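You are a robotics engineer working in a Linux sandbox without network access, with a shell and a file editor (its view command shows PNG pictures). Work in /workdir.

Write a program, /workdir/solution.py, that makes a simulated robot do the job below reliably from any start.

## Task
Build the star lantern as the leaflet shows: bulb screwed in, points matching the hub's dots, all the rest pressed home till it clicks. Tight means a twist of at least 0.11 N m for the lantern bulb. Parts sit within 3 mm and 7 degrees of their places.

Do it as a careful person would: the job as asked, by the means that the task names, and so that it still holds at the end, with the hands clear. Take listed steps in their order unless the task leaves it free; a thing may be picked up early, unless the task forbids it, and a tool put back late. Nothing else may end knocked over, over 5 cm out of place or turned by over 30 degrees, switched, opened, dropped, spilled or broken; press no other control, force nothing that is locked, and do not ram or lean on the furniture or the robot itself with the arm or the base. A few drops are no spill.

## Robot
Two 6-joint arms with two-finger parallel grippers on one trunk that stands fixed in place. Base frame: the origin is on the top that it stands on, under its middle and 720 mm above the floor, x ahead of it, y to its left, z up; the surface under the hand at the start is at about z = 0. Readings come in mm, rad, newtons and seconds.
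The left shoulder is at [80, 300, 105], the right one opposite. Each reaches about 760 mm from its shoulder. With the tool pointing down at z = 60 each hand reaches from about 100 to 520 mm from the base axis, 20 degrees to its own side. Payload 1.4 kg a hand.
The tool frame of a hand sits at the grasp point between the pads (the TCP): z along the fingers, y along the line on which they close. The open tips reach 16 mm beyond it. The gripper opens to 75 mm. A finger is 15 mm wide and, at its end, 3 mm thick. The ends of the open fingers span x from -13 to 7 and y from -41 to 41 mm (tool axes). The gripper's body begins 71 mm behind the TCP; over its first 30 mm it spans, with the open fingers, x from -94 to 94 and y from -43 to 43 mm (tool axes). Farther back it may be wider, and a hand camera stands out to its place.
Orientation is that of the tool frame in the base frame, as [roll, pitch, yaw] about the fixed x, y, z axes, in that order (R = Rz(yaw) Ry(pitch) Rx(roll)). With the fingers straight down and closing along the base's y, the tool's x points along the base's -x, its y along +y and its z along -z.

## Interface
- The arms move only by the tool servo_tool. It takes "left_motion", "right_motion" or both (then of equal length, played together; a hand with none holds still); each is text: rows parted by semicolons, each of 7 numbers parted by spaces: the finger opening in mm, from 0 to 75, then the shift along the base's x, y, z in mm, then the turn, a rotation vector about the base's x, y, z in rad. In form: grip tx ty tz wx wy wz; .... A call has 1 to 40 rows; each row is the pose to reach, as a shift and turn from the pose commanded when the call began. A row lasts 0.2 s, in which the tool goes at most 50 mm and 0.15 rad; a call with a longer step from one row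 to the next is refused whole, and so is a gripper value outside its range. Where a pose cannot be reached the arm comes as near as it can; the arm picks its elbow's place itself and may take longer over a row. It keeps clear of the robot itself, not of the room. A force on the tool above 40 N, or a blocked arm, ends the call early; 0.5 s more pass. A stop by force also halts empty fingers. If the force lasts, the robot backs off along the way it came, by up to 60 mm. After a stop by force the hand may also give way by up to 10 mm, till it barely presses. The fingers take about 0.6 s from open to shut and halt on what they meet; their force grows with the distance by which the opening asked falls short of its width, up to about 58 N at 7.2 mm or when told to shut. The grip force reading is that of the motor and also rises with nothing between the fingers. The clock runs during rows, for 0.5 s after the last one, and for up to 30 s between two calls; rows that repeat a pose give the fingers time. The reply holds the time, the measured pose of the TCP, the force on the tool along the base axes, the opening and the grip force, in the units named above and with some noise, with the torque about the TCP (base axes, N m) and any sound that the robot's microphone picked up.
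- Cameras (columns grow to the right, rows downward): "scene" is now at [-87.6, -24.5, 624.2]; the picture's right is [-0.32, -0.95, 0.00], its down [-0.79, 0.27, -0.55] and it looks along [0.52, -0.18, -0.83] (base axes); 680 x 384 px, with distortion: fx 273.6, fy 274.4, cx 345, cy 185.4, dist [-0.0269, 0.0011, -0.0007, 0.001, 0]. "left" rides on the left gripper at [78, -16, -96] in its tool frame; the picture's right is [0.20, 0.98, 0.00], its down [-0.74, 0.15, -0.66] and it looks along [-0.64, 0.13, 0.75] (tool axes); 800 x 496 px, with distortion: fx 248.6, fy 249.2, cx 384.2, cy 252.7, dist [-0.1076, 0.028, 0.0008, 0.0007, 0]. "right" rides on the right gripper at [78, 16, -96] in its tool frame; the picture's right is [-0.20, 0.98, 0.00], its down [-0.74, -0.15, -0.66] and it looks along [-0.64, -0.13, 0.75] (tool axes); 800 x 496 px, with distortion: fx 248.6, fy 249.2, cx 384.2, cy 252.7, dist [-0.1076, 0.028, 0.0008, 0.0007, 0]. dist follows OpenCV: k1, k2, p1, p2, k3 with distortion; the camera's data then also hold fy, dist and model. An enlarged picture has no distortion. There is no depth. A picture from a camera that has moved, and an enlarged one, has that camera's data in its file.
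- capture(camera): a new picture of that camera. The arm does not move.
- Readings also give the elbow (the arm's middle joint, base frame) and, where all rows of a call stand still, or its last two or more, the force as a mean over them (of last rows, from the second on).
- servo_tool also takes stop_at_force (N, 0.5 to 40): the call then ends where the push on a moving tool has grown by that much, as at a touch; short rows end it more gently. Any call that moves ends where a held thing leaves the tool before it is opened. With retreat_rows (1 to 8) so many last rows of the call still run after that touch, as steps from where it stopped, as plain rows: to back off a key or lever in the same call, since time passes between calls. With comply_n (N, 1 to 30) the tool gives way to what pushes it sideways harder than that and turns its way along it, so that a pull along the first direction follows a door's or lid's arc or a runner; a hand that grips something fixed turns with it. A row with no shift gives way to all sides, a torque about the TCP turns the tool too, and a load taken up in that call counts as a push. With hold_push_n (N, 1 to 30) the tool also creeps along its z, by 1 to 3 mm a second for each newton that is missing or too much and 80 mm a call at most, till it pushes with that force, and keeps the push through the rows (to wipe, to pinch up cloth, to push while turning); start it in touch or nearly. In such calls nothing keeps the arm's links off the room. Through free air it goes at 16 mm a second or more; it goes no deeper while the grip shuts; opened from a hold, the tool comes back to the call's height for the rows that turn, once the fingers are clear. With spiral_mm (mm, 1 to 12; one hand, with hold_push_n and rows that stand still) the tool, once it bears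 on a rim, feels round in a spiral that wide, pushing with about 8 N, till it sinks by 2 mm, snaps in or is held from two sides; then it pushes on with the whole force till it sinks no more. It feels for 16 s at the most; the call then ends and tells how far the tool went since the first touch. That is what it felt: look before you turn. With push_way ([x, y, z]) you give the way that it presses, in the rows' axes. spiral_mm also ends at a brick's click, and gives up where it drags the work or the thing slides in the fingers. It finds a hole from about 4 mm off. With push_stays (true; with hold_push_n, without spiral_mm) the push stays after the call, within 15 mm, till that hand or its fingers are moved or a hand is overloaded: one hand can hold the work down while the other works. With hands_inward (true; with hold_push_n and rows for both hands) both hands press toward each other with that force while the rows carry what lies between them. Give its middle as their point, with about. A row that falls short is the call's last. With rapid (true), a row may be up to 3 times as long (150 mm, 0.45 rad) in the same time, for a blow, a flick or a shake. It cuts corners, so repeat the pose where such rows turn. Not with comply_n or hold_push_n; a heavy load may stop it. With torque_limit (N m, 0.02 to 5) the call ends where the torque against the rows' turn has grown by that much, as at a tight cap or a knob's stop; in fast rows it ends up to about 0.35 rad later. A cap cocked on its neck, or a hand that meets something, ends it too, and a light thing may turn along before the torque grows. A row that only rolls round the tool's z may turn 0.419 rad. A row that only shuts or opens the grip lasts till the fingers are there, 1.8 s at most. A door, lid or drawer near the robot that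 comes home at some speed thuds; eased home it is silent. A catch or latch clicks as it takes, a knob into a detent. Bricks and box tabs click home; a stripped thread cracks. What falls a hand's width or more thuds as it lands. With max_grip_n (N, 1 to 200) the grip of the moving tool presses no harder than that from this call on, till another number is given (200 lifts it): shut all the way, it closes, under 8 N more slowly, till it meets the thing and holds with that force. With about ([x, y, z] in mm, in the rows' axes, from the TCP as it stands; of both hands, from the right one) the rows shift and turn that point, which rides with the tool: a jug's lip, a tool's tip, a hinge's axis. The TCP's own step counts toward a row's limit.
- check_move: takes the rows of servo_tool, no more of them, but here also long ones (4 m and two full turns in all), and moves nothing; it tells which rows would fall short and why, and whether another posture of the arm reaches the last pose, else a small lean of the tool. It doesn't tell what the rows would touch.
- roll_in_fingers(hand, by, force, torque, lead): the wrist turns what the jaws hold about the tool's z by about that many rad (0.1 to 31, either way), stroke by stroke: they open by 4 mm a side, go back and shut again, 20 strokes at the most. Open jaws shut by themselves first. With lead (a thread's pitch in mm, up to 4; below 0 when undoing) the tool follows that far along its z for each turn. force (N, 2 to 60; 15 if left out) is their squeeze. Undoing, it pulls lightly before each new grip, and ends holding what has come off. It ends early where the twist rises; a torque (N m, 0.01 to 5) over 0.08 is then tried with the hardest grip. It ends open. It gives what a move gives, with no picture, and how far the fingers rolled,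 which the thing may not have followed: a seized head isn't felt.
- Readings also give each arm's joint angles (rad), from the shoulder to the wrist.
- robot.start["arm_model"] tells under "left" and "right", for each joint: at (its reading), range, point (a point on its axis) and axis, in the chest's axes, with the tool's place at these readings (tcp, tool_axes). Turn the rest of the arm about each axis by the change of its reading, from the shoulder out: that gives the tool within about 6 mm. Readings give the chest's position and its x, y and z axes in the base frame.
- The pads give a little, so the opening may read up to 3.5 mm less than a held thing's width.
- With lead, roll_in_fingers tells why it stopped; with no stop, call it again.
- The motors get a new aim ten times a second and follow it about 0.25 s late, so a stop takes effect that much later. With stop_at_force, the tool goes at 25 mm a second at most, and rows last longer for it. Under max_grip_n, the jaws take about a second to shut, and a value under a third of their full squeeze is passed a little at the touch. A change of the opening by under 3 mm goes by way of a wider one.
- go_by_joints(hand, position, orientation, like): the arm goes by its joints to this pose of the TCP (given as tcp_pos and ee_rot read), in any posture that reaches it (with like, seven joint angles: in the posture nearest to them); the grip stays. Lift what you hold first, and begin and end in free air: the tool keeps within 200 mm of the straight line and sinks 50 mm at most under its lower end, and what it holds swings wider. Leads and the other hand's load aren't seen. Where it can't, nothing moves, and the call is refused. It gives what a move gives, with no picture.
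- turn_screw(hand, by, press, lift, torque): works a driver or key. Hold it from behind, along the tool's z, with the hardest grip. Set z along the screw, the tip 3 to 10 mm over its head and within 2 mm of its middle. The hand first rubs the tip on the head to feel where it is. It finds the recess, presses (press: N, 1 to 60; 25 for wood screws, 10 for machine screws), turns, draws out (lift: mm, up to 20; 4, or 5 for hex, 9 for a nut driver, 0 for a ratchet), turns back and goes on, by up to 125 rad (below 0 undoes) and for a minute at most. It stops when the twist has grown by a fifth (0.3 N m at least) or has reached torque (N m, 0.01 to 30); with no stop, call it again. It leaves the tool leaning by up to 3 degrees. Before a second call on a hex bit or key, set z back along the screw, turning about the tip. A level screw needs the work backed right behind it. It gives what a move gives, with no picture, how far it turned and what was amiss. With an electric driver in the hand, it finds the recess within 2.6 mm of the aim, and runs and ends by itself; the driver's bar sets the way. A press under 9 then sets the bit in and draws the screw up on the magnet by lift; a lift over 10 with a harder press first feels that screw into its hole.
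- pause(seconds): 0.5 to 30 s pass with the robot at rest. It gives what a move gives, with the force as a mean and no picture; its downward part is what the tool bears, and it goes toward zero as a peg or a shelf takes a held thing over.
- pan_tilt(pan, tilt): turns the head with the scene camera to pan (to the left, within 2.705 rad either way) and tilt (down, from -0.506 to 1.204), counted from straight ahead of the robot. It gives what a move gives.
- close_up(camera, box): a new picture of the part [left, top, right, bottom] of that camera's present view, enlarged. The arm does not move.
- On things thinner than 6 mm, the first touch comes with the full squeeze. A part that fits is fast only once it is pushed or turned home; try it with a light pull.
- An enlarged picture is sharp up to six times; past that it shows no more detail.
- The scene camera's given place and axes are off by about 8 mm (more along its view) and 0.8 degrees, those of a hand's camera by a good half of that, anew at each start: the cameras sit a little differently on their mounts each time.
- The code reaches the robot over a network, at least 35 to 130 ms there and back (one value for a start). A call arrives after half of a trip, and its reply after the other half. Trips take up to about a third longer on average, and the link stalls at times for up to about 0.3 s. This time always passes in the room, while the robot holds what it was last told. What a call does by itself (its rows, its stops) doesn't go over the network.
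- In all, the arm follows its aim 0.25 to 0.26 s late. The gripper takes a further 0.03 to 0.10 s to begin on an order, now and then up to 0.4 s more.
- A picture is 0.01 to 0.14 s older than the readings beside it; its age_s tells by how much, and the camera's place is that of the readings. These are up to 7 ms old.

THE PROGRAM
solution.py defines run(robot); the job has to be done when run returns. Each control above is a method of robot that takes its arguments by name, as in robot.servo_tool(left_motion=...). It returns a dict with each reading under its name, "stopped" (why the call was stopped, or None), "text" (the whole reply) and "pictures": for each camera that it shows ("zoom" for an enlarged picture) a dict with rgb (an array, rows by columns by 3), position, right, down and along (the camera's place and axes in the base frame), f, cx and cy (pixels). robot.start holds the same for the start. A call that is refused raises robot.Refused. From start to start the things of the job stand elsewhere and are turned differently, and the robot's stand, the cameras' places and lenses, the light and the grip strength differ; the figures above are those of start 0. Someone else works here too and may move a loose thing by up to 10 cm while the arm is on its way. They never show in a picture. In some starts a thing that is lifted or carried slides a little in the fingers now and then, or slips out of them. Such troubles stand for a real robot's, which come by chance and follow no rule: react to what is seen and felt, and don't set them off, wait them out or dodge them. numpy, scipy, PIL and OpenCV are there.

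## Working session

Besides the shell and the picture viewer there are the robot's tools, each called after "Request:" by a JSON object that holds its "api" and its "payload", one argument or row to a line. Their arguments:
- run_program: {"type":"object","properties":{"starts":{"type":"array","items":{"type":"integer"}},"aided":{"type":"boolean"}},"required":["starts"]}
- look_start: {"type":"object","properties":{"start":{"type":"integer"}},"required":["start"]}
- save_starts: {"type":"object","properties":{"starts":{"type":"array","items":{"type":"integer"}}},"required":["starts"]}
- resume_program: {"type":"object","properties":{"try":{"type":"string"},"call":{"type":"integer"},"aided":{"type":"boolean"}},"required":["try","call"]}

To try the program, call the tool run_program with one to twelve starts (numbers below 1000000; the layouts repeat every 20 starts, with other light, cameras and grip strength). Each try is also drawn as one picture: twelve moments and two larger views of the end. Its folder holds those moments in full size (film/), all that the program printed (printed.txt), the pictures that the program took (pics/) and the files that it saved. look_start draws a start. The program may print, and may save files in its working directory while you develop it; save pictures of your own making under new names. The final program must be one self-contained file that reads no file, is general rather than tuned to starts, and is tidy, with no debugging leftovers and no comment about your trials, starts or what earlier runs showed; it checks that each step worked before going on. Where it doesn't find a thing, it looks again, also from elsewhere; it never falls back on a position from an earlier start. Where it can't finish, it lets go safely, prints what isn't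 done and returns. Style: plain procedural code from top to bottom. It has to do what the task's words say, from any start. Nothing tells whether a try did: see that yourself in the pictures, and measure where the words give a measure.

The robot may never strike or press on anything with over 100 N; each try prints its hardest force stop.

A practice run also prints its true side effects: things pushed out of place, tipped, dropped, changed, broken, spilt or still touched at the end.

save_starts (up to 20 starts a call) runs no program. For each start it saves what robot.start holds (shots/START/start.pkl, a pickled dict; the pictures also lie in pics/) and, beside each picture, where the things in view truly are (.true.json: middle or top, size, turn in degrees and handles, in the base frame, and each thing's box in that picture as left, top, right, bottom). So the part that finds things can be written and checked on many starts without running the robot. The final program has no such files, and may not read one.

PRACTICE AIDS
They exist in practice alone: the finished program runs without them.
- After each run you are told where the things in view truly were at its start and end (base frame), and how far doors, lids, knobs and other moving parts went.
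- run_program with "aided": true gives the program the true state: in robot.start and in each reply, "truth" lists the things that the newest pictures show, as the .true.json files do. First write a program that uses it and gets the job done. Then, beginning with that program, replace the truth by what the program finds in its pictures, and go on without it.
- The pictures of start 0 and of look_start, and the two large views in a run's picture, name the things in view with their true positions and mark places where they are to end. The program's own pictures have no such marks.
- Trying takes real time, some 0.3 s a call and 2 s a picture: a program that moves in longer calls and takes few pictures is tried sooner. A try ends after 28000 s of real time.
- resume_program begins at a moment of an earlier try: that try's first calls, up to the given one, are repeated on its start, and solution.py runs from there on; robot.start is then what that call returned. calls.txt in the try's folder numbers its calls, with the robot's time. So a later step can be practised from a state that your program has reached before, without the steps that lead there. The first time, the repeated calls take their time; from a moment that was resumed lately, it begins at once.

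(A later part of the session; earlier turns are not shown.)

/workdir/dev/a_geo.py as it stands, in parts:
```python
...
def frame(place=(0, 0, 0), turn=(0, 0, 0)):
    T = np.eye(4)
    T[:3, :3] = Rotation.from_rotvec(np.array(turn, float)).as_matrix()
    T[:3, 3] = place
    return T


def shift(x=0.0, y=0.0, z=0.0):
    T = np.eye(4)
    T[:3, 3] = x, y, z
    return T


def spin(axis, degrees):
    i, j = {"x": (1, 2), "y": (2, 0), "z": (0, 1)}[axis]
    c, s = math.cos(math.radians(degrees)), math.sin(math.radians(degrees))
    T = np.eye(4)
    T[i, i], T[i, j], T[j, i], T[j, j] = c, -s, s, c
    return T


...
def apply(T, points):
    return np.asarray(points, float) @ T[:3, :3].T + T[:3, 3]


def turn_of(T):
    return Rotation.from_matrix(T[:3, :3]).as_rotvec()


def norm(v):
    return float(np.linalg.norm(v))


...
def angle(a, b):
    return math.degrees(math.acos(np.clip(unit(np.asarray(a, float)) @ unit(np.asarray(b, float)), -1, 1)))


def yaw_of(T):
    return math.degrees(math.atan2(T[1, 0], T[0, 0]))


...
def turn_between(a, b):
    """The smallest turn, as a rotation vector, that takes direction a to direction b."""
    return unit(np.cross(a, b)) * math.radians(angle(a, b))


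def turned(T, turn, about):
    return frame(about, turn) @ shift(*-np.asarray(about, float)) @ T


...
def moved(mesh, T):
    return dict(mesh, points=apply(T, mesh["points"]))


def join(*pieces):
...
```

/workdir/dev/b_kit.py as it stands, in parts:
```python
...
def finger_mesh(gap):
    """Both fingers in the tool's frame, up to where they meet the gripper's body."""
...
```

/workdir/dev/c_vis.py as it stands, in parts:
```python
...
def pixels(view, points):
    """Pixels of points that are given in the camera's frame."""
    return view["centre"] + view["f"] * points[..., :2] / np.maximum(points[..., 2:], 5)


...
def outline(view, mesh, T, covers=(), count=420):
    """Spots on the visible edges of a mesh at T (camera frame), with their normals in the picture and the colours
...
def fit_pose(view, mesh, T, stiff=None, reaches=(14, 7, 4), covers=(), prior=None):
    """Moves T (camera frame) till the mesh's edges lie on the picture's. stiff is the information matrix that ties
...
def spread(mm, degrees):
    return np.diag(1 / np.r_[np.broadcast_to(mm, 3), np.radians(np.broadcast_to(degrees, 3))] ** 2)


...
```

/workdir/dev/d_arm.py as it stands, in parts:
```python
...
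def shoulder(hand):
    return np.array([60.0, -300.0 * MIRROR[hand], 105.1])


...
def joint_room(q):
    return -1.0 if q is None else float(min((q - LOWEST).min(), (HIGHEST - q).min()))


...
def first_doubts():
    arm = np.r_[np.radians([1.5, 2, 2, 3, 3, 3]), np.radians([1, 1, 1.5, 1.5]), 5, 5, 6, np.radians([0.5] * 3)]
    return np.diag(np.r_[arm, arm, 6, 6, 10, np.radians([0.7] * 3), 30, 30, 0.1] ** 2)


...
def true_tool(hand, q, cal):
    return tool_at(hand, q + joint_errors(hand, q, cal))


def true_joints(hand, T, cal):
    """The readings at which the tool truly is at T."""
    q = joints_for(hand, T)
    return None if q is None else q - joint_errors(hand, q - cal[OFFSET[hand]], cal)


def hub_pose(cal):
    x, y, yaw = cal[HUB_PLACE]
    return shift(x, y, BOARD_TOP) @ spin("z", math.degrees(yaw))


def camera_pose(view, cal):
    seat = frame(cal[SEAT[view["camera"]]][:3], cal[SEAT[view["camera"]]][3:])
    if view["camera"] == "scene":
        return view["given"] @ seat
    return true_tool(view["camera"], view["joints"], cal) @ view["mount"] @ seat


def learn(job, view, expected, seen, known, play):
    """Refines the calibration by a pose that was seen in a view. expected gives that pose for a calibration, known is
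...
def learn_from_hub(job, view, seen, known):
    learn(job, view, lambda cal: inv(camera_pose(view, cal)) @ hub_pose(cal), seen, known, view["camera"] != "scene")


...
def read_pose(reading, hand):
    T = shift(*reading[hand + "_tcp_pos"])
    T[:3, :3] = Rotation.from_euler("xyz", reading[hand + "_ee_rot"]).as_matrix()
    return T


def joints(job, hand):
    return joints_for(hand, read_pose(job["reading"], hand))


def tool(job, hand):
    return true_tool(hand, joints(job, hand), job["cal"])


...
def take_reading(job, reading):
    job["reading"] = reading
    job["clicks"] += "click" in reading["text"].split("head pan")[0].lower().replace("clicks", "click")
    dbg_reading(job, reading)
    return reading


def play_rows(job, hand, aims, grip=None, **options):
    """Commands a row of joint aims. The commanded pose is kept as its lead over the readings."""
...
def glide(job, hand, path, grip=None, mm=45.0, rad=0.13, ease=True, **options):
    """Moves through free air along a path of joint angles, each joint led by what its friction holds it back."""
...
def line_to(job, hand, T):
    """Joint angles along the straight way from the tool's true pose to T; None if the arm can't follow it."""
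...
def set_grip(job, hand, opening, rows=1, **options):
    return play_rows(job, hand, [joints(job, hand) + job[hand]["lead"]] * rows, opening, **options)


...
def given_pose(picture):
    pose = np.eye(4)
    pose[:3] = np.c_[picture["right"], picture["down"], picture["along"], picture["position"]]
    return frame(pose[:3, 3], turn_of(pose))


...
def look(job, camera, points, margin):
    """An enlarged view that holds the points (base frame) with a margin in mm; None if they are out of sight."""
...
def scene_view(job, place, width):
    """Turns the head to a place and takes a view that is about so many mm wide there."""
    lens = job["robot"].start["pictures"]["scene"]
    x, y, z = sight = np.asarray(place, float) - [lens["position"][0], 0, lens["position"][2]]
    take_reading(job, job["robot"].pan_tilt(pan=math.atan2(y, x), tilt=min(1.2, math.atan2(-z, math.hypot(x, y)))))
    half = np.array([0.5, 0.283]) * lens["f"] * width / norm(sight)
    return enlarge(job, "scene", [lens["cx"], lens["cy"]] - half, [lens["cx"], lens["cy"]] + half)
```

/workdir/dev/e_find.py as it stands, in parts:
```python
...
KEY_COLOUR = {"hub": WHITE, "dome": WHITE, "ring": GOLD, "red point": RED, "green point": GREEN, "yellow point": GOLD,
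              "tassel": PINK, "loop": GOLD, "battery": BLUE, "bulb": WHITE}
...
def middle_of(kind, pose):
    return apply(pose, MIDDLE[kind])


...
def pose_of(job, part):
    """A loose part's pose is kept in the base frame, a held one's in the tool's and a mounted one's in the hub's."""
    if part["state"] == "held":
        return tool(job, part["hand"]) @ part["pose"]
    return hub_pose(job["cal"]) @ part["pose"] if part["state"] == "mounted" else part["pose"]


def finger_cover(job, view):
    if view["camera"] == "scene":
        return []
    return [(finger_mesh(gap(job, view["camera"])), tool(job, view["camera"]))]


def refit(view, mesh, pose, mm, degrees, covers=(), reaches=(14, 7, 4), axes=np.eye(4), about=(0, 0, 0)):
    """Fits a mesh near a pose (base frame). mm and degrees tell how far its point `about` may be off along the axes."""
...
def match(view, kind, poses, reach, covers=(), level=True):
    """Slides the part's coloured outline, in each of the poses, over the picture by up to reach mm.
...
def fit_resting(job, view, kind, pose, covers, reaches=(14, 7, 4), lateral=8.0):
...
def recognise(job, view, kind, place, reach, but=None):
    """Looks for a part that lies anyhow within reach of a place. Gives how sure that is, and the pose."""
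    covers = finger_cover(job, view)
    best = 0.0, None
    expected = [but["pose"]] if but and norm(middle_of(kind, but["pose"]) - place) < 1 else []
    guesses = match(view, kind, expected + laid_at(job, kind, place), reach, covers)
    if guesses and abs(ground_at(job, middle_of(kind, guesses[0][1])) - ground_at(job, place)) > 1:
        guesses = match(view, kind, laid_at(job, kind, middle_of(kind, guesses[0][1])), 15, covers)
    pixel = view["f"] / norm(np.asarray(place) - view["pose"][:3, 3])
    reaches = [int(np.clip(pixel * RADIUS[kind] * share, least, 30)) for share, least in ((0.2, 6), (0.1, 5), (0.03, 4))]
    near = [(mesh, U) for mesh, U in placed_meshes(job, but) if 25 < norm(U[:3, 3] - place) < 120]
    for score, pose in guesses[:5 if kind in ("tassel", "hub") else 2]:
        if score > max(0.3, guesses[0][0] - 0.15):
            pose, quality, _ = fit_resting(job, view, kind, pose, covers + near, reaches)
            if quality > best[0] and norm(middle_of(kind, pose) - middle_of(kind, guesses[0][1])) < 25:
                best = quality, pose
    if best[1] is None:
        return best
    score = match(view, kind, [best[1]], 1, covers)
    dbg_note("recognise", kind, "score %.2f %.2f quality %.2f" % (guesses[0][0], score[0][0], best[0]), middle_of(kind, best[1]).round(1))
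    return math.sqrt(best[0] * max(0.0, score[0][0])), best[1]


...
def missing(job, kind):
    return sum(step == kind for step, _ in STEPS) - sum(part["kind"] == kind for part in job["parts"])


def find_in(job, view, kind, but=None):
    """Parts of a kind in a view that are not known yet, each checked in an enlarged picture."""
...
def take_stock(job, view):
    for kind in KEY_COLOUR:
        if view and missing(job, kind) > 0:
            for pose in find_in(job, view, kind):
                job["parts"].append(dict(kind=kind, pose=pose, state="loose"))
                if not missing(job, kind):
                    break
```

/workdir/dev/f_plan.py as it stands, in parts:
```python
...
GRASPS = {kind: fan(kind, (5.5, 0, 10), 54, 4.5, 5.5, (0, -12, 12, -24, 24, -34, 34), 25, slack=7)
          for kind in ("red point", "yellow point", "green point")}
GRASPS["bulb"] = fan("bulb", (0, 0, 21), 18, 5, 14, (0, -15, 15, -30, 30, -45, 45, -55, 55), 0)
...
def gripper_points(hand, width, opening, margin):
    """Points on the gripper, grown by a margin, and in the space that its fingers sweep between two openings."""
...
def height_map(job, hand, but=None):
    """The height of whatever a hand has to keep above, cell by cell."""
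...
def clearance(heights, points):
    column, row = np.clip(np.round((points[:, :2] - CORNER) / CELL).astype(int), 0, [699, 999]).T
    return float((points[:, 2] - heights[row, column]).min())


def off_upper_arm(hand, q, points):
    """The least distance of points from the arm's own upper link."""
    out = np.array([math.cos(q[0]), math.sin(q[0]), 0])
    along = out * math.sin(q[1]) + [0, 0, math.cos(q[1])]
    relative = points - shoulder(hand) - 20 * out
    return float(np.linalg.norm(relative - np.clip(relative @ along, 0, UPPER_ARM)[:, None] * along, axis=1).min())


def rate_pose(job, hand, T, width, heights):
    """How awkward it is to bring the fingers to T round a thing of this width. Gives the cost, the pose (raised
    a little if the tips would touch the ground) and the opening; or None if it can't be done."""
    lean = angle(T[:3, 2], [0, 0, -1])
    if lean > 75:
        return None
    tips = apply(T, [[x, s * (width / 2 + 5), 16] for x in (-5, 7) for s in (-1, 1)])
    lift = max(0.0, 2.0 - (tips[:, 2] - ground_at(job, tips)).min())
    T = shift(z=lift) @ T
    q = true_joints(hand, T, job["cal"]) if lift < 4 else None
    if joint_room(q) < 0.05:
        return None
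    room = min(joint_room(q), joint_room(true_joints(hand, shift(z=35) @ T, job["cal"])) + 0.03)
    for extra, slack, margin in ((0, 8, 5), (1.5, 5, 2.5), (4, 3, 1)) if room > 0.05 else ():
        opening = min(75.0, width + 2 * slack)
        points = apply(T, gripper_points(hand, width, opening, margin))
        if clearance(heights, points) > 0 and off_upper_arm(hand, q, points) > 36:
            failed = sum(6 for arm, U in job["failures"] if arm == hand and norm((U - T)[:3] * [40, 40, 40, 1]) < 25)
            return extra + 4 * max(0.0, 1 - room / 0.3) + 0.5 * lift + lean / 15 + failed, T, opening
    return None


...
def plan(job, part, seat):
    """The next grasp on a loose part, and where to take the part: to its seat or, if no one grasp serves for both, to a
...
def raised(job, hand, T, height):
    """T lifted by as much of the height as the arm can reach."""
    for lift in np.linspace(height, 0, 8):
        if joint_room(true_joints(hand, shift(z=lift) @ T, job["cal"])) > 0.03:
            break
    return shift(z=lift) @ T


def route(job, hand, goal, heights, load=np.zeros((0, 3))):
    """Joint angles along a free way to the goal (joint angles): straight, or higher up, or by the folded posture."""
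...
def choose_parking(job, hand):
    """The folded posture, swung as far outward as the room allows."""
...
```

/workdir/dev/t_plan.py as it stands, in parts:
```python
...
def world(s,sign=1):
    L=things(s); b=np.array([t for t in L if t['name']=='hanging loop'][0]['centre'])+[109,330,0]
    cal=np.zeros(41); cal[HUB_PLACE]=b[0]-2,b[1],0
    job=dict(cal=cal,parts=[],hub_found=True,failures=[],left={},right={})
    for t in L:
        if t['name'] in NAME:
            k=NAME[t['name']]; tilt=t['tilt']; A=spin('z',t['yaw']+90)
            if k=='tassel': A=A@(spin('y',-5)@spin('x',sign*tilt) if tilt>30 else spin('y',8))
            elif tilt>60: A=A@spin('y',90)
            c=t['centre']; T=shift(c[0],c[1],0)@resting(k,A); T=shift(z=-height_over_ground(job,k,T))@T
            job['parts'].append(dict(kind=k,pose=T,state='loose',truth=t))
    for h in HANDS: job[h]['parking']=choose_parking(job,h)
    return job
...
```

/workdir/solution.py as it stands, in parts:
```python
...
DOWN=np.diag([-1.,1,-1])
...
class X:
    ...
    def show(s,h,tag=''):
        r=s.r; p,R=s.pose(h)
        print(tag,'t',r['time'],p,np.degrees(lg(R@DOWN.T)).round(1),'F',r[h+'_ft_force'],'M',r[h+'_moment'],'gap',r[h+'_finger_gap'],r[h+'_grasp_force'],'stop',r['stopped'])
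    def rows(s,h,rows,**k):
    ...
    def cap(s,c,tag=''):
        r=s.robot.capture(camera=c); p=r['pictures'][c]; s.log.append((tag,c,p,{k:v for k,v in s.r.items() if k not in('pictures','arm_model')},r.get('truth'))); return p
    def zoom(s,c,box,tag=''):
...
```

```bash
cd /workdir/dev; cat > g_skills.py <<'E'
from f_plan import *
# ---------------------------------------------------------------- going places

def held_part(job, hand):
    return next((part for part in job["parts"] if part["state"] == "held" and part["hand"] == hand), None)


def miss(job, hand, T):
    """How far the fingertips are from where T wants them, a turn counting as it would at 40 mm."""
    now = tool(job, hand)
    return norm(apply(now, [0, 0, 12]) - apply(T, [0, 0, 12])) + 40 * norm(turn_of(T @ inv(now)))


def move_to(job, hand, T, grip=None, tolerance=2.0, tries=1, mm=25.0):
    """Goes straight to T, and makes up for what is missing so many times."""
    path = line_to(job, hand, T)
    if path is None or not glide(job, hand, path, grip, mm):
        return False
    for _ in range(tries):
        if not tolerance < miss(job, hand, T) < 12 or not glide(job, hand, path[-1:]):
            break
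    dbg_note("moved, off by", (tool(job, hand)[:3, 3] - T[:3, 3]).round(1), np.degrees(turn_of(tool(job, hand) @ inv(T))).round(1))
    return miss(job, hand, T) < 8


def rise(job, hand, height, grip=None):
    path = line_to(job, hand, raised(job, hand, tool(job, hand), height))
    return path is not None and glide(job, hand, path, grip, 20.0)


def travel(job, hand, goal, grip=None):
    """Takes the hand, with what it holds, by a free way to the goal (joint angles)."""
    part = held_part(job, hand)
    load = apply(part["pose"], MESH[part["kind"]]["points"]) if part else np.zeros((0, 3))
    path = None if goal is None else route(job, hand, goal, height_map(job, hand), load)
    if path is None or not glide(job, hand, path, grip):
        dbg_note("no way", hand, goal, path is None)
        return False
    return np.abs(joints(job, hand) - goal).max() < 0.06


def park(job, hand):
    goal = job[hand]["parking"]
    return np.abs(joints(job, hand) - goal).max() < 0.08 or travel(job, hand, goal)


def call_on(job, hand):
    """Gets the other hand out of this one's way."""
    return park(job, HANDS[hand == "left"])


# ---------------------------------------------------------------- calibrating and searching

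def star_mesh(job):
    return join(HUB, *(moved(MESH[part["kind"]], part["pose"]) for part in job["parts"] if part["state"] == "mounted"))


def find_hub(job):
    for place in ((330, -130), (330, 130), (330, -330), (330, 330), (200, 0), (480, 0)):
        for pose in find_in(job, scene_view(job, (*place, 0), 640), "hub"):
            view = look(job, "scene", pose[:3, 3], 80)
            fits = [fit_resting(job, view, "hub", pose @ spin("z", 72 * k), ()) for k in range(5)]
            pose, _, known = max(fits, key=lambda fit: fit[1])
            job["cal"][HUB_PLACE] = *pose[:2, 3], math.radians(yaw_of(pose))
            job["hub_found"] = True
            pose, _, known = refit(view, HUB, pose, 15, 1)
            learn_from_hub(job, view, inv(view["pose"]) @ pose, known)
            return True
    return False


def sight_fingers(job, hand):
    """Learns how the hand's camera sits, from where it sees the fingers."""
    mesh, half = finger_mesh(gap(job, hand)), gap(job, hand) / 2
    view = look(job, hand, apply(tool(job, hand), [[x, y, z] for x, z in ((0, 16), (7, -30)) for y in (-half, half)]), 18)
    to_camera = inv(view["pose"] @ inv(tool(job, hand)))
    guesses = [frame(np.array(offset)) @ to_camera for offset in [(0, 0, 0)] + [(x, y, 0) for x in (-4, 4) for y in (-4, 4)]]
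    stiff = spread(8, 0.8)
    seen, quality, known = max((fit_pose(view, mesh, T, stiff, (30, 16, 8, 4), prior=to_camera) for T in guesses), key=lambda fit: fit[1])
    dbg_fit(view, mesh, seen, (), quality)
    if quality > 0.3:
        learn(job, view, lambda cal: inv(camera_pose(view, cal)) @ true_tool(hand, view["joints"], cal), seen, known, False)
    dbg_note("fingers", hand, "%.2f" % quality, job["cal"][SEAT[hand]][:3].round(1), np.degrees(job["cal"][SEAT[hand]][3:]).round(2))
    return quality > 0.3


def sight_hub(job, hand):
    """Learns the arm's errors from where its camera sees the hub."""
    H = hub_pose(job["cal"])
    view = look(job, hand, H[:3, 3], 95)
    covers = finger_cover(job, view) if view else []
    for _, pose in match(view, "hub", [H], 50, covers, level=False) if view else ():
        pose, quality, known = refit(view, HUB, pose, 10, 4, covers, (24, 14, 7, 4))
        dbg_note("hub", hand, "%.2f" % quality, (pose[:3, 3] - H[:3, 3]).round(1), np.degrees(turn_of(pose @ inv(H))).round(1))
        if quality > 0.45:
            learn_from_hub(job, view, inv(view["pose"]) @ pose, known)
            return True
    return False


def viewpoint(job, hand, place, bearing, lean, back):
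    """Joint angles from which the hand's camera sees a place from behind the fingers. bearing counts from the way in
    which the place lies from the shoulder; the hand stays back by so much, or by more if it can't reach."""
    heights = height_map(job, hand)
    way = place[:2] - shoulder(hand)[:2]
    heading = math.degrees(math.atan2(way[1], way[0]))
    for short in range(0, 300, 20):
        T = (shift(place[0], place[1], 115) @ spin("z", heading) @ shift(-short) @ spin("y", -lean) @ spin("z", bearing) @
             shift(-back) @ DOWN)
        q = true_joints(hand, T, job["cal"])
        points = apply(T, gripper_points(hand, 75, 75, 25))
        if joint_room(q) > 0.08 and clearance(heights, points) > 15 and off_upper_arm(hand, q, points) > 40:
            return q
    return None


def calibrate(job, hand):
    call_on(job, hand)
    sights = 0
    for k, (bearing, lean, back) in enumerate(((0, 20, 40), (60, 10, 20), (-60, 10, 20), (0, 0, 150), (-25, 30, 0), (25, 5, 80))):
        if sights < 4 and travel(job, hand, viewpoint(job, hand, hub_pose(job["cal"])[:3, 3], bearing, lean, back), 30 if k % 2 else 70):
            if k < 2 or not job[hand]["seen"]:
                job[hand]["seen"] |= sight_fingers(job, hand)
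            sights += sight_hub(job, hand)
    return sights >= 2 and job[hand]["seen"]


def search(job, kinds):
    """Looks over the table, with the head and then with the hands, till no part of these kinds is missing."""
    def done():
        return not any(missing(job, kind) > 0 for kind in kinds)

    H = hub_pose(job["cal"])
    for hand in HANDS:
        park(job, hand)
    for x, y in ((90, -170), (90, 230), (-170, -170), (-170, 230), (0, -430), (0, 470), (-250, -450), (280, 330)):
        if not done():
            take_stock(job, scene_view(job, apply(H, [x, y, 0]), 620))
    for back, bearing in ((130, 0), (40, 45), (40, -45)):
        for x, y in ((0, -350), (-100, -500), (120, -480), (-280, -480), (-200, -250), (110, -170), (0, 400), (-200, 350), (200, 300), (-200, 0)):
            place = apply(H, [x, y, 0])
            hand = min(HANDS, key=lambda arm: norm(place - shoulder(arm)))
            if not done() and call_on(job, hand) and travel(job, hand, viewpoint(job, hand, place, bearing, 10, back)):
                take_stock(job, look(job, hand, place, 170))
    return done()


# ---------------------------------------------------------------- taking a part

SQUEEZE = 30


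def sight_loose(job, hand, part):
    """Finds a loose part anew from above it. One that is not near its place any more is forgotten."""
    kind, place = part["kind"], middle_of(part["kind"], part["pose"])
    view = look(job, hand, place, RADIUS[kind] + 22)
    sure, pose = recognise(job, view, kind, place, 20, part) if view else (0, None)
    if sure < 0.5:
        view = look(job, hand, place, RADIUS[kind] + 130)
        pose = next(find_in(job, view, kind, part), None) if view else None
    if pose is None:
        job["parts"] = [other for other in job["parts"] if other is not part]
        return False
    part["pose"] = pose
    return True


def take(job, part, grasp):
    """Grips a loose part and lifts it. Gives False if it isn't in the hand; what was seen of it is then noted."""
    hand, kind, planned = grasp["hand"], part["kind"], part["pose"]
    above = raised(job, hand, grasp["goal"], 55)
    if not (call_on(job, hand) and travel(job, hand, true_joints(hand, above, job["cal"]), grasp["opening"])):
        job["failures"].append((hand, grasp["goal"]))
        return False
    if not sight_loose(job, hand, part):
        return False
    change = part["pose"] @ inv(planned)
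    rated = rate_pose(job, hand, part["pose"] @ grasp["tool"], grasp["width"], height_map(job, hand, part))
    dbg_note("seen from above", kind, (middle_of(kind, part["pose"]) - middle_of(kind, planned)).round(1), np.degrees(turn_of(change)).round(1))
    if rated is None or norm(turn_of(change)) > 0.25 or norm(rated[1][:3, 3] - grasp["goal"][:3, 3]) > 20:
        return False
    hold = inv(part["pose"]) @ rated[1]
    for height in (CLEAR_OF[kind], 0, 0):
        goal = shift(z=height) @ part["pose"] @ hold
        if not move_to(job, hand, goal, rated[2], tries=2):
            break
        view = look(job, hand, middle_of(kind, part["pose"]), RADIUS[kind] + 8)
        pose, quality, _ = fit_resting(job, view, kind, part["pose"], finger_cover(job, view), (20, 10, 5), 3.0)
        if quality < 0.3:
            break
        part["pose"] = pose
        off = apply(inv(tool(job, hand)) @ shift(z=height) @ pose @ hold, grasp["centre"]) - grasp["centre"]
        dbg_note("approach", height, "quality %.2f" % quality, "off", off.round(1))
        if height == 0 and (np.abs(off) < [2.2, 3.0, 1.8]).all():
            return grip(job, hand, part, grasp)
    else:
        if move_to(job, hand, part["pose"] @ hold):
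            return grip(job, hand, part, grasp)
    job["failures"].append((hand, grasp["goal"]))
    rise(job, hand, 45)
    return False


CLEAR_OF = {"bulb": 24, "battery": 17, "red point": 17, "yellow point": 17, "green point": 17, "ring": 18, "dome": 18,
            "tassel": 15, "loop": 13}


def grip(job, hand, part, grasp):
    seen = inv(tool(job, hand)) @ part["pose"]
    set_grip(job, hand, 0, max_grip_n=SQUEEZE)
    dbg_note("gripped", part["kind"], gap(job, hand), job["reading"][hand + "_grasp_force"])
    if not -4 < gap(job, hand) - grasp["width"] < 2.5:
        set_grip(job, hand, grasp["opening"])
        job["failures"].append((hand, grasp["goal"]))
        rise(job, hand, 45)
        return False
    centre = apply(grasp["hold"], grasp["centre"])
    at = apply(seen, centre)
    across = seen[:3, :3] @ grasp["hold"][:3, 1]
    if part["kind"] in ROUND:
        axis = seen[:3, 2]
        turn = turn_between(axis, axis * [1, 0, 1])
    else:
        turn = turn_between(across, [0, 1, 0])
    pose = shift(y=-at[1]) @ turned(seen, turn, at)
    part.update(state="held", hand=hand, pose=pose, gripped=pose, centre=centre, width=gap(job, hand))
    rise(job, hand, 45)
    return still_held(job, part)


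def lose(job, part):
    job["parts"] = [other for other in job["parts"] if other is not part]
    set_grip(job, part["hand"], 40 if part["width"] < 30 else 75)
    return False


def still_held(job, part):
    return gap(job, part["hand"]) > part["width"] - 4 or lose(job, part)


def sight_held(job, view, part):
    """Finds how the part sits in the fingers."""
    kind, T = part["kind"], tool(job, part["hand"])
    covers = finger_cover(job, view)
    pose, quality, _ = refit(view, MESH[kind], T @ part["gripped"], (2, 0.6, 1.5), (0.8, 2.5, 0.8), covers, (20, 10, 5), T, part["centre"])
    if quality < 0.4:
        at = apply(T @ part["gripped"], part["centre"])
        guesses = [turned(T @ part["gripped"], T[:3, 1] * a, at) for a in np.radians([0, -10, 10, -20, 20, -35, 35])]
        for _, guess in match(view, kind, guesses, 15, covers, level=False)[:2]:
            slid, better, _ = refit(view, MESH[kind], guess, (6, 1, 6), (1, 10, 1), covers, (24, 12, 6, 4), T, part["centre"])
            if better > quality + 0.1:
                pose, quality, part["gripped"] = slid, better, inv(T) @ slid
    part["pose"] = inv(T) @ pose if quality > 0.25 else part["pose"]
    change = part["pose"] @ inv(part["gripped"])
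    at = apply(part["gripped"], part["centre"])
    dbg_note("held", kind, "%.2f" % quality, (apply(change, at) - at).round(1), np.degrees(turn_of(change)).round(1))
    return quality > 0.25


def let_go(job, part, opening):
    hand = part["hand"]
    pose = pose_of(job, part)
    set_grip(job, hand, opening)
    part.update(state="loose", pose=pose)
    rise(job, hand, 40)


def put_down(job, part, put, goal):
    """Sets the held part down so that it rests at the goal."""
    hand, kind = part["hand"], part["kind"]
    if not travel(job, hand, true_joints(hand, raised(job, hand, goal @ inv(part["pose"]), 40), job["cal"])) or not still_held(job, part):
        return False
    sight_held(job, look(job, hand, middle_of(kind, pose_of(job, part)), RADIUS[kind] + 10), part)
    move_to(job, hand, shift(z=4) @ goal @ inv(part["pose"]))
    move_to(job, hand, shift(z=-1.5) @ goal @ inv(part["pose"]), tries=0, mm=8.0)
    let_go(job, part, put["opening"])
    return True


# ---------------------------------------------------------------- mounting a part

ENTRY = {"bulb": 9.3, "battery": 10, "red point": 7.5, "yellow point": 7.5, "green point": 7.5, "ring": 9, "dome": 16.5,
         "tassel": 6, "loop": 6}
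OVER = {"ring": 42, "dome": 40, "battery": 42}


def joint_of(kind):
    """The point of a part that has to meet its seat."""
    return np.array([-9.3, 0, 5.3] if "point" in kind else [0, 0, 0], float)


def sight_seat(job, hand, part, seat):
    """Sees the part and the star in one picture. Gives the star's pose, or None."""
    kind, H = part["kind"], hub_pose(job["cal"])
    own = apply(pose_of(job, part), MESH[kind]["points"][::3])
    view = look(job, hand, np.vstack([own, apply(H @ seat, joint_of(kind)) + [[x, y, 0] for x in (-28, 28) for y in (-28, 28)]]), 5)
    if view is None or (part["state"] == "held" and not sight_held(job, view, part)):
        return None
    star = star_mesh(job)
    covers = finger_cover(job, view) + [(MESH[kind], pose_of(job, part))]
    pose, quality, known = refit(view, star, job[hand].get("star_shift", np.eye(4)) @ H, 3, 0.6, covers, (24, 12, 6, 4), about=apply(seat, joint_of(kind)))
    dbg_note("star", "%.2f" % quality, (pose[:3, 3] - H[:3, 3]).round(1), np.degrees(turn_of(pose @ inv(H))).round(1))
    if quality < 0.35:
        return None
    return pose


def off_seat(job, part, star, seat):
    """How far a part is from its seat: the shift of its joint in the hub's axes, and the turn in degrees."""
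    pose, point = inv(star) @ pose_of(job, part), joint_of(part["kind"])
    turn = turn_between(seat[:3, 2], pose[:3, 2]) if part["kind"] in ROUND else turn_of(pose @ inv(seat))
    return apply(pose, point) - apply(seat, point), np.degrees(turn)


def line_up(job, part, seat):
    """Brings the held part just over its seat, by sight."""
    hand, kind = part["hand"], part["kind"]
    star = hub_pose(job["cal"])
    above = raised(job, hand, star @ seat @ inv(part["pose"]), OVER.get(kind, 35))
    if not travel(job, hand, true_joints(hand, above, job["cal"])) or not still_held(job, part):
        return None
    for k in range(5):
        star = sight_seat(job, hand, part, seat)
        if star is None:
            return None
        off, turn = off_seat(job, part, star, seat)
        dbg_note("line up", kind, off.round(2), turn.round(1))
        if k and norm(off[:2]) < 0.5 + 0.15 * k and norm(turn) < 2 and off[2] < ENTRY[kind] + 6:
            break
        move_to(job, hand, star @ shift(z=ENTRY[kind] + 3) @ seat @ inv(part["pose"]), tolerance=1.0, tries=1)
    return star


def press(job, hand, force, **options):
    before = tool(job, hand)
    play_rows(job, hand, [joints(job, hand) + job[hand]["lead"]] * 6, hold_push_n=force, push_way=[0, 0, -1], **options)
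    job[hand]["lead"] = np.zeros(6)
    dbg_note("pressed", (tool(job, hand)[:3, 3] - before[:3, 3]).round(1))


def mount(job, part, put, seat):
    hand, kind = part["hand"], part["kind"]
    for attempt in range(2):
        star = line_up(job, part, seat)
        if star is None:
            return False
        clicks = job["clicks"]
        press(job, hand, 8 if kind == "bulb" else 15, spiral_mm=3)
        star = sight_seat(job, hand, part, seat)
        if star is not None:
            off, turn = off_seat(job, part, star, seat)
            dbg_note("after press", kind, off.round(2), turn.round(1), job["clicks"] - clicks)
            if off[2] < ENTRY[kind] - 2 or job["clicks"] > clicks:
                break
        rise(job, hand, 20)
    if kind == "bulb":
        for _ in range(3):
            take_reading(job, job["robot"].roll_in_fingers(hand=hand, by=12, force=15, torque=0.14, lead=1.5))
            job[hand].update(grip=gap(job, hand), lead=np.zeros(6))
            if "twist" in job["reading"]["text"] or job["reading"]["stopped"]:
                break
    elif job["clicks"] == clicks:
        press(job, hand, 25)
    let_go(job, part, put["opening"])
    H = hub_pose(job["cal"])
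    view = look(job, hand, apply(H @ seat, MIDDLE[kind]), RADIUS[kind] + 35)
    star, _, _ = refit(view, star_mesh(job), H, 3, 0.6, finger_cover(job, view) + [(MESH[kind], H @ seat)], (24, 12, 6, 4))
    part["pose"], quality, _ = refit(view, MESH[kind], star @ seat, 3, 3, finger_cover(job, view) + [(star_mesh(job), star)], (24, 12, 6, 4))
    dbg_note("RESULT", kind, "%.2f" % quality, *(v.round(2) for v in off_seat(job, part, star, seat)), "clicks", job["clicks"] - clicks)
    part.update(state="mounted", pose=seat)
    return True
E
cat > h_main.py <<'E'
from g_skills import *
# ---------------------------------------------------------------- the job

def fit_step(job, kind, seat):
    """Does one step of the leaflet."""
    for _ in range(8):
        if not any(part["kind"] == kind and part["state"] == "loose" for part in job["parts"]):
            search(job, [kind])
        plans = [(plan(job, part, seat), part) for part in job["parts"] if part["kind"] == kind and part["state"] == "loose"]
        plans = [(way, part) for way, part in plans if way]
        if not plans:
            return False
        way, part = min(plans, key=lambda pair: pair[0]["cost"])
        pick, put = way["pick"], way["put"]
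        dbg_note("PLAN", kind, pick["hand"], pick["key"], pick["lean"], "%.1f" % way["cost"], way["mounts"], put["part"][:3, 3].round())
        if not take(job, part, pick):
            continue
        symmetry = put["hold"] @ inv(pick["hold"])
        if way["mounts"]:
            if mount(job, part, put, seat @ symmetry):
                return True
        else:
            put_down(job, part, put, put["part"] @ symmetry)
        if part["state"] == "held":
            return False
    return False


def begin(robot):
    start = robot.start
    job = dict(robot=robot, reading=start, clicks=0, cal=np.zeros(41), doubts=first_doubts(), hub_found=False, parts=[],
               failures=[], scene_pose=given_pose(start["pictures"]["scene"]))
    for hand in HANDS:
        job[hand] = dict(grip=min(75.0, gap(job, hand)), lead=np.zeros(6), seen=False,
                         mount=inv(read_pose(start, hand)) @ given_pose(start["pictures"][hand]))
    return job


def prepare(job):
    if not find_hub(job):
        return "the hub was not found"
    parking = {hand: choose_parking(job, hand) for hand in HANDS}
    for hand in HANDS:
        travel(job, hand, parking[hand])
    for hand in HANDS:
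        job[hand]["parking"] = parking[hand]
    for hand in HANDS:
        if not calibrate(job, hand):
            return "the %s hand's camera did not find the hub" % hand
    search(job, KEY_COLOUR)
    return None


def run(robot):
    job = begin(robot)
    trouble = prepare(job)
    for kind, seat in STEPS if trouble is None else ():
        if not fit_step(job, kind, seat):
            trouble = "the %s and what follows it are not in place" % kind
            break
    for hand in HANDS if job["hub_found"] else ():
        park(job, hand)
    print("Not done: " + trouble if trouble else "The lantern is built.")
E
cat > hooks.py <<'E'
import os, pickle, time, traceback
np.set_printoptions(suppress=True, linewidth=200)
DBG = dict(n=0, calls=0, view=None, im=None, t0=time.time(), views=[], job=None, truth=None)
STD = ("time", "left_", "right_", "chest", "head pan", "truth")
def dbg_note(*a):
    job = DBG["job"]
    with open("log.txt", "a") as f:
        print("[%d %.0fs p%d]" % (DBG["calls"], job["reading"]["time"] if job else 0, DBG["n"]), *a, file=f)
def dbg_reading(job, reading):
    DBG["job"] = job
    extra = [l for l in reading["text"].splitlines() if l.strip() and not l.startswith(STD)]
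    if extra or reading["stopped"]:
        dbg_note("TEXT", reading["stopped"], " | ".join(extra)[:600], reading["left_ft_force"], reading["right_ft_force"])
def dbg_flush():
    if DBG["im"] is not None:
        os.makedirs("ov", exist_ok=True)
        im = DBG["im"]
        if DBG["last"] is not None:
            for mesh, T, covers, q in DBG["last"].values():
                L = outline(DBG["view"], mesh, T, covers, count=300)
                for u in pixels(DBG["view"], apply(T, L["spots"])):
                    cv2.circle(im, tuple(int(round(v * 8)) for v in u), 8, (255, 255, 0) if q > .4 else (0, 0, 255), -1, cv2.LINE_AA, 3)
        cv2.imwrite("ov/%03d.jpg" % DBG["n"], im, [cv2.IMWRITE_JPEG_QUALITY, 85])
        DBG["im"] = None
def dbg_view(job, view, picture):
    dbg_flush()
    DBG.update(job=job, n=DBG["n"] + 1, view=view, im=view["rgb"][..., ::-1].copy(), last={})
    DBG["views"].append(dict({k: v for k, v in view.items() if k not in ("rgb", "tone", "maps")}, n=DBG["n"], calls=DBG["calls"], truth=DBG["truth"], state=pickle.dumps(dbg_state(job))))
def dbg_state(job):
    return {k: ({a: b for a, b in v.items() if a not in ("pictures", "arm_model", "truth")} if k == "reading" else v) for k, v in job.items() if k != "robot"}
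def dbg_fit(view, mesh, T, covers, quality):
    if view is DBG["view"]:
        key = len(mesh["points"])
        if key not in DBG["last"] or DBG["last"][key][3] < quality:
            DBG["last"][key] = mesh, T, [(m, inv(view["pose"]) @ U) for m, U in covers], quality
def dbg_save():
    pickle.dump(DBG["views"], open("views.pkl", "wb"))
def dbg_checkpoint(job, tag):
    dbg_note("CHECKPOINT", tag, "real %.0f" % (time.time() - DBG["t0"]))
    pickle.dump(dict(dbg_state(job), lens={c: dict(p, rgb=np.zeros(p["rgb"].shape[:2] + (0,), np.uint8)) for c, p in job["robot"].start["pictures"].items()}), open("state_%d.pkl" % DBG["calls"], "wb"))
    dbg_save()
class Counting:
    def __init__(s, robot):
        s._r = robot; s.start = robot.start; s.Refused = robot.Refused
    def __getattr__(s, name):
        def call(**k):
            DBG["calls"] += 1
            r = getattr(s._r, name)(**k)
            if "truth" in r: DBG["truth"] = r["truth"]
            return r
        return call
_fit_step = fit_step
def fit_step(job, kind, seat):
    dbg_checkpoint(job, kind)
    return _fit_step(job, kind, seat)
_run = run
def run(robot):
    try:
        robot = Counting(robot)
        (dev_run if "dev_run" in globals() else _run)(robot)
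    except Exception:
        dbg_note(traceback.format_exc()); print(traceback.format_exc()[-600:])
    dbg_flush(); dbg_save(); dbg_note("END real %.0f" % (time.time() - DBG["t0"]))
E
cat > build.py <<'E'
import sys,re
# build.py final | build.py dev [extra.py]
src=''
for f in 'a_geo b_kit c_vis d_arm e_find f_plan g_skills h_main'.split():
    t=open('/workdir/dev/%s.py'%f).read()
    t=re.sub(r'^from [a-h]_\w+ import \*\n','',t,flags=re.M)
    src+=t.strip('\n')+'\n\n\n'
if sys.argv[1]=='final':
    src=re.sub(r'^ *dbg_\w+\(.*\n','',src,flags=re.M)
else:
    src+=open('/workdir/dev/hooks.py').read()
    for f in sys.argv[2:]: src+='\n'+open(f).read()
open('/workdir/solution.py','w').write(src.rstrip('\n')+'\n')
compile(src,'solution.py','exec')
E
cat > x1.py <<'E'
def dev_run(robot):
    job = begin(robot); DBG["job"] = job
    print(prepare(job), len(job["parts"]))
    for p in job["parts"]: dbg_note(p["kind"], middle_of(p["kind"], p["pose"]).round(), round(yaw_of(p["pose"])), round(angle(p["pose"][:3, 2], [0, 0, 1])))
    for kind, seat in STEPS[:4]:
        if not fit_step(job, kind, seat): print("failed", kind); break
E
python3 build.py dev x1.py
```

```text
(no output)
```

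Request:
{"api": "run_program", "payload": {
  "starts": [4,18,2],
  "aided": true
}}

```text
start 4: the program ran to its end; ended at 50 s after 53 calls; force stops 0; side effects: sl bulb is still touched; picture: runs/009_start4/film.png
truly, at the start (base frame, mm): red star point middle [398.0, 180.0, 22.0], turned 9.0 degrees; yellow star point middle [170.0, -21.0, 21.0], turned -83.0 degrees; yellow star point middle [288.0, 167.0, 22.0], turned -115.0 degrees; green star point middle [484.0, 326.0, 22.0], turned 163.0 degrees; green star point middle [130.0, 181.0, 14.0], turned 65.0 degrees; lantern bulb middle [180.0, -111.0, 26.0], turned -115.0 degrees; short battery middle [256.0, -290.0, 24.0], turned -150.0 degrees; short battery middle [454.0, -218.0, 24.0], turned 175.0 degrees; locking ring middle [359.0, -191.0, 19.0], turned 23.0 degrees; lantern dome middle [389.0, -332.0, 39.0], turned -28.0 degrees; tassel middle [327.0, -492.0, 9.0], turned -14.0 degrees; tassel middle [145.0, -279.0, 9.0], turned 175.0 degrees; hanging loop middle [226.0, -380.0, 30.0], turned -90.0 degrees; star lantern leaflet middle [603.0, -360.0, 133.0], turned -90.0 degrees; lantern hub middle [327.0, -50.0, 19.0], turned -90.0 degrees; black project board middle [335.0, -50.0, 15.0], turned -90.0 degrees
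truly, at the end (base frame, mm): red star point middle [398.0, 180.0, 22.0], turned 9.0 degrees; yellow star point middle [170.0, -21.0, 21.0], turned -83.0 degrees; yellow star point middle [288.0, 167.0, 22.0], turned -115.0 degrees; green star point middle [484.0, 326.0, 22.0], turned 163.0 degrees; green star point middle [130.0, 181.0, 14.0], turned 65.0 degrees; lantern bulb middle [336.0, -52.0, 73.0], turned 6.0 degrees; short battery middle [256.0, -290.0, 24.0], turned -150.0 degrees; short battery middle [454.0, -218.0, 24.0], turned 175.0 degrees; locking ring middle [359.0, -191.0, 19.0], turned 23.0 degrees; tassel middle [327.0, -492.0, 9.0], turned -14.0 degrees; tassel middle [145.0, -279.0, 9.0], turned 175.0 degrees; lantern hub middle [327.0, -50.0, 19.0], turned -90.0 degrees; black project board middle [335.0, -50.0, 15.0], turned -90.0 degrees; small yellow t-shirt middle [606.0, 29.0, 32.0], its own corners (two of the hem, then the upper outer ends) [[527.0, 25.0, 1.0], [599.0, 33.0, 1.0], [655.0, -69.0, 1.0], [551.0, 106.0, 1.0]], the middle of its top edge [690.0, 6.0, 5.0], 21% lying open; star lantern leaflet middle [603.0, -360.0, 133.0], turned -90.0 degrees
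the left hand's camera did not find the hub 0
failed bulb

start 18: the program ran to its end; ended at 41 s after 36 calls; force stops 0; side effects: sl bulb is still touched; picture: runs/009_start18/film.png
truly, at the start (base frame, mm): red star point middle [146.0, 127.0, 17.0], turned -108.0 degrees; yellow star point middle [417.0, -68.0, 22.0], turned 8.0 degrees; yellow star point middle [170.0, -193.0, 21.0], turned -78.0 degrees; green star point middle [302.0, -41.0, 22.0], turned -166.0 degrees; green star point middle [316.0, 199.0, 13.0], turned -39.0 degrees; lantern bulb middle [433.0, -381.0, 26.0], turned 5.0 degrees; short battery middle [291.0, -371.0, 24.0], turned 111.0 degrees; short battery middle [183.0, -639.0, 15.0], turned 179.0 degrees; locking ring middle [355.0, -465.0, 19.0], turned -90.0 degrees; lantern dome middle [418.0, -606.0, 39.0], turned -67.0 degrees; tassel middle [200.0, -302.0, 18.0], turned -67.0 degrees; tassel middle [134.0, -473.0, 9.0], turned -83.0 degrees; hanging loop middle [226.0, -580.0, 30.0], turned -90.0 degrees; lantern hub middle [327.0, -250.0, 19.0], turned -90.0 degrees; black project board middle [335.0, -250.0, 15.0], turned -90.0 degrees; small yellow t-shirt middle [606.0, -171.0, 32.0], its own corners (two of the hem, then the upper outer ends) [[527.0, -175.0, 1.0], [599.0, -167.0, 1.0], [655.0, -269.0, 1.0], [551.0, -94.0, 1.0]], the middle of its top edge [690.0, -194.0, 5.0], 21% lying open
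truly, at the end (base frame, mm): yellow star point middle [417.0, -68.0, 22.0], turned 8.0 degrees; yellow star point middle [170.0, -193.0, 21.0], turned -78.0 degrees; green star point middle [302.0, -41.0, 22.0], turned -166.0 degrees; green star point middle [316.0, 199.0, 13.0], turned -39.0 degrees; lantern bulb middle [338.0, -249.0, 74.0], turned -68.0 degrees; short battery middle [291.0, -371.0, 24.0], turned 111.0 degrees; short battery middle [183.0, -639.0, 15.0], turned 179.0 degrees; locking ring middle [355.0, -465.0, 19.0], turned -90.0 degrees; lantern dome middle [418.0, -606.0, 39.0], turned -67.0 degrees; tassel middle [200.0, -302.0, 18.0], turned -67.0 degrees; tassel middle [134.0, -473.0, 9.0], turned -83.0 degrees; hanging loop middle [226.0, -580.0, 30.0], turned -90.0 degrees; lantern hub middle [327.0, -250.0, 19.0], turned -90.0 degrees; black project board middle [335.0, -250.0, 15.0], turned -90.0 degrees; small yellow t-shirt middle [606.0, -171.0, 32.0], its own corners (two of the hem, then the upper outer ends) [[527.0, -175.0, 1.0], [599.0, -167.0, 1.0], [655.0, -269.0, 1.0], [551.0, -94.0, 1.0]], the middle of its top edge [690.0, -194.0, 5.0], 21% lying open; star lantern leaflet middle [603.0, -560.0, 133.0], turned -90.0 degrees
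the left hand's camera did not find the hub 0
failed bulb

start 2: the program ran to its end; ended at 38 s after 38 calls; force stops 0; side effects: none; picture: runs/009_start2/film.png
truly, at the start (base frame, mm): red star point middle [300.0, 347.0, 22.0], turned 154.0 degrees; yellow star point middle [282.0, 523.0, 22.0], turned 103.0 degrees; yellow star point middle [205.0, 252.0, 22.0], turned -92.0 degrees; green star point middle [404.0, 552.0, 17.0], turned -76.0 degrees; green star point middle [124.0, 140.0, 13.0], turned -35.0 degrees; lantern bulb middle [451.0, 224.0, 26.0], turned 91.0 degrees; short battery middle [390.0, -13.0, 24.0], turned -36.0 degrees; short battery middle [451.0, 112.0, 24.0], turned -131.0 degrees; locking ring middle [364.0, -118.0, 19.0], turned 92.0 degrees; lantern dome middle [415.0, -252.0, 36.0], turned 156.0 degrees; tassel middle [310.0, -43.0, 18.0], turned 90.0 degrees; tassel middle [136.0, -218.0, 9.0], turned -62.0 degrees; hanging loop middle [226.0, -180.0, 30.0], turned -90.0 degrees; lantern hub middle [327.0, 150.0, 19.0], turned -90.0 degrees; black project board middle [335.0, 150.0, 15.0], turned -90.0 degrees; small yellow t-shirt middle [606.0, 229.0, 32.0], its own corners (two of the hem, then the upper outer ends) [[527.0, 225.0, 1.0], [599.0, 233.0, 1.0], [655.0, 131.0, 1.0], [551.0, 306.0, 1.0]], the middle of its top edge [690.0, 206.0, 5.0], 21% lying open
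truly, at the end (base frame, mm): red star point middle [300.0, 347.0, 22.0], turned 154.0 degrees; yellow star point middle [282.0, 523.0, 22.0], turned 103.0 degrees; yellow star point middle [205.0, 252.0, 22.0], turned -92.0 degrees; green star point middle [404.0, 552.0, 17.0], turned -76.0 degrees; green star point middle [124.0, 140.0, 13.0], turned -35.0 degrees; lantern bulb middle [436.0, 278.0, 18.0], turned 16.0 degrees; short battery middle [390.0, -13.0, 24.0], turned -36.0 degrees; short battery middle [451.0, 112.0, 24.0], turned -131.0 degrees; locking ring middle [364.0, -118.0, 19.0], turned 92.0 degrees; lantern dome middle [415.0, -252.0, 36.0], turned 156.0 degrees; tassel middle [310.0, -43.0, 18.0], turned 90.0 degrees; tassel middle [136.0, -218.0, 9.0], turned -62.0 degrees; hanging loop middle [226.0, -180.0, 30.0], turned -90.0 degrees; star lantern leaflet middle [609.0, -164.0, 133.0], turned -90.0 degrees; lantern hub middle [327.0, 150.0, 19.0], turned -90.0 degrees; black project board middle [335.0, 150.0, 15.0], turned -90.0 degrees
the left hand's camera did not find the hub 0
failed bulb
```

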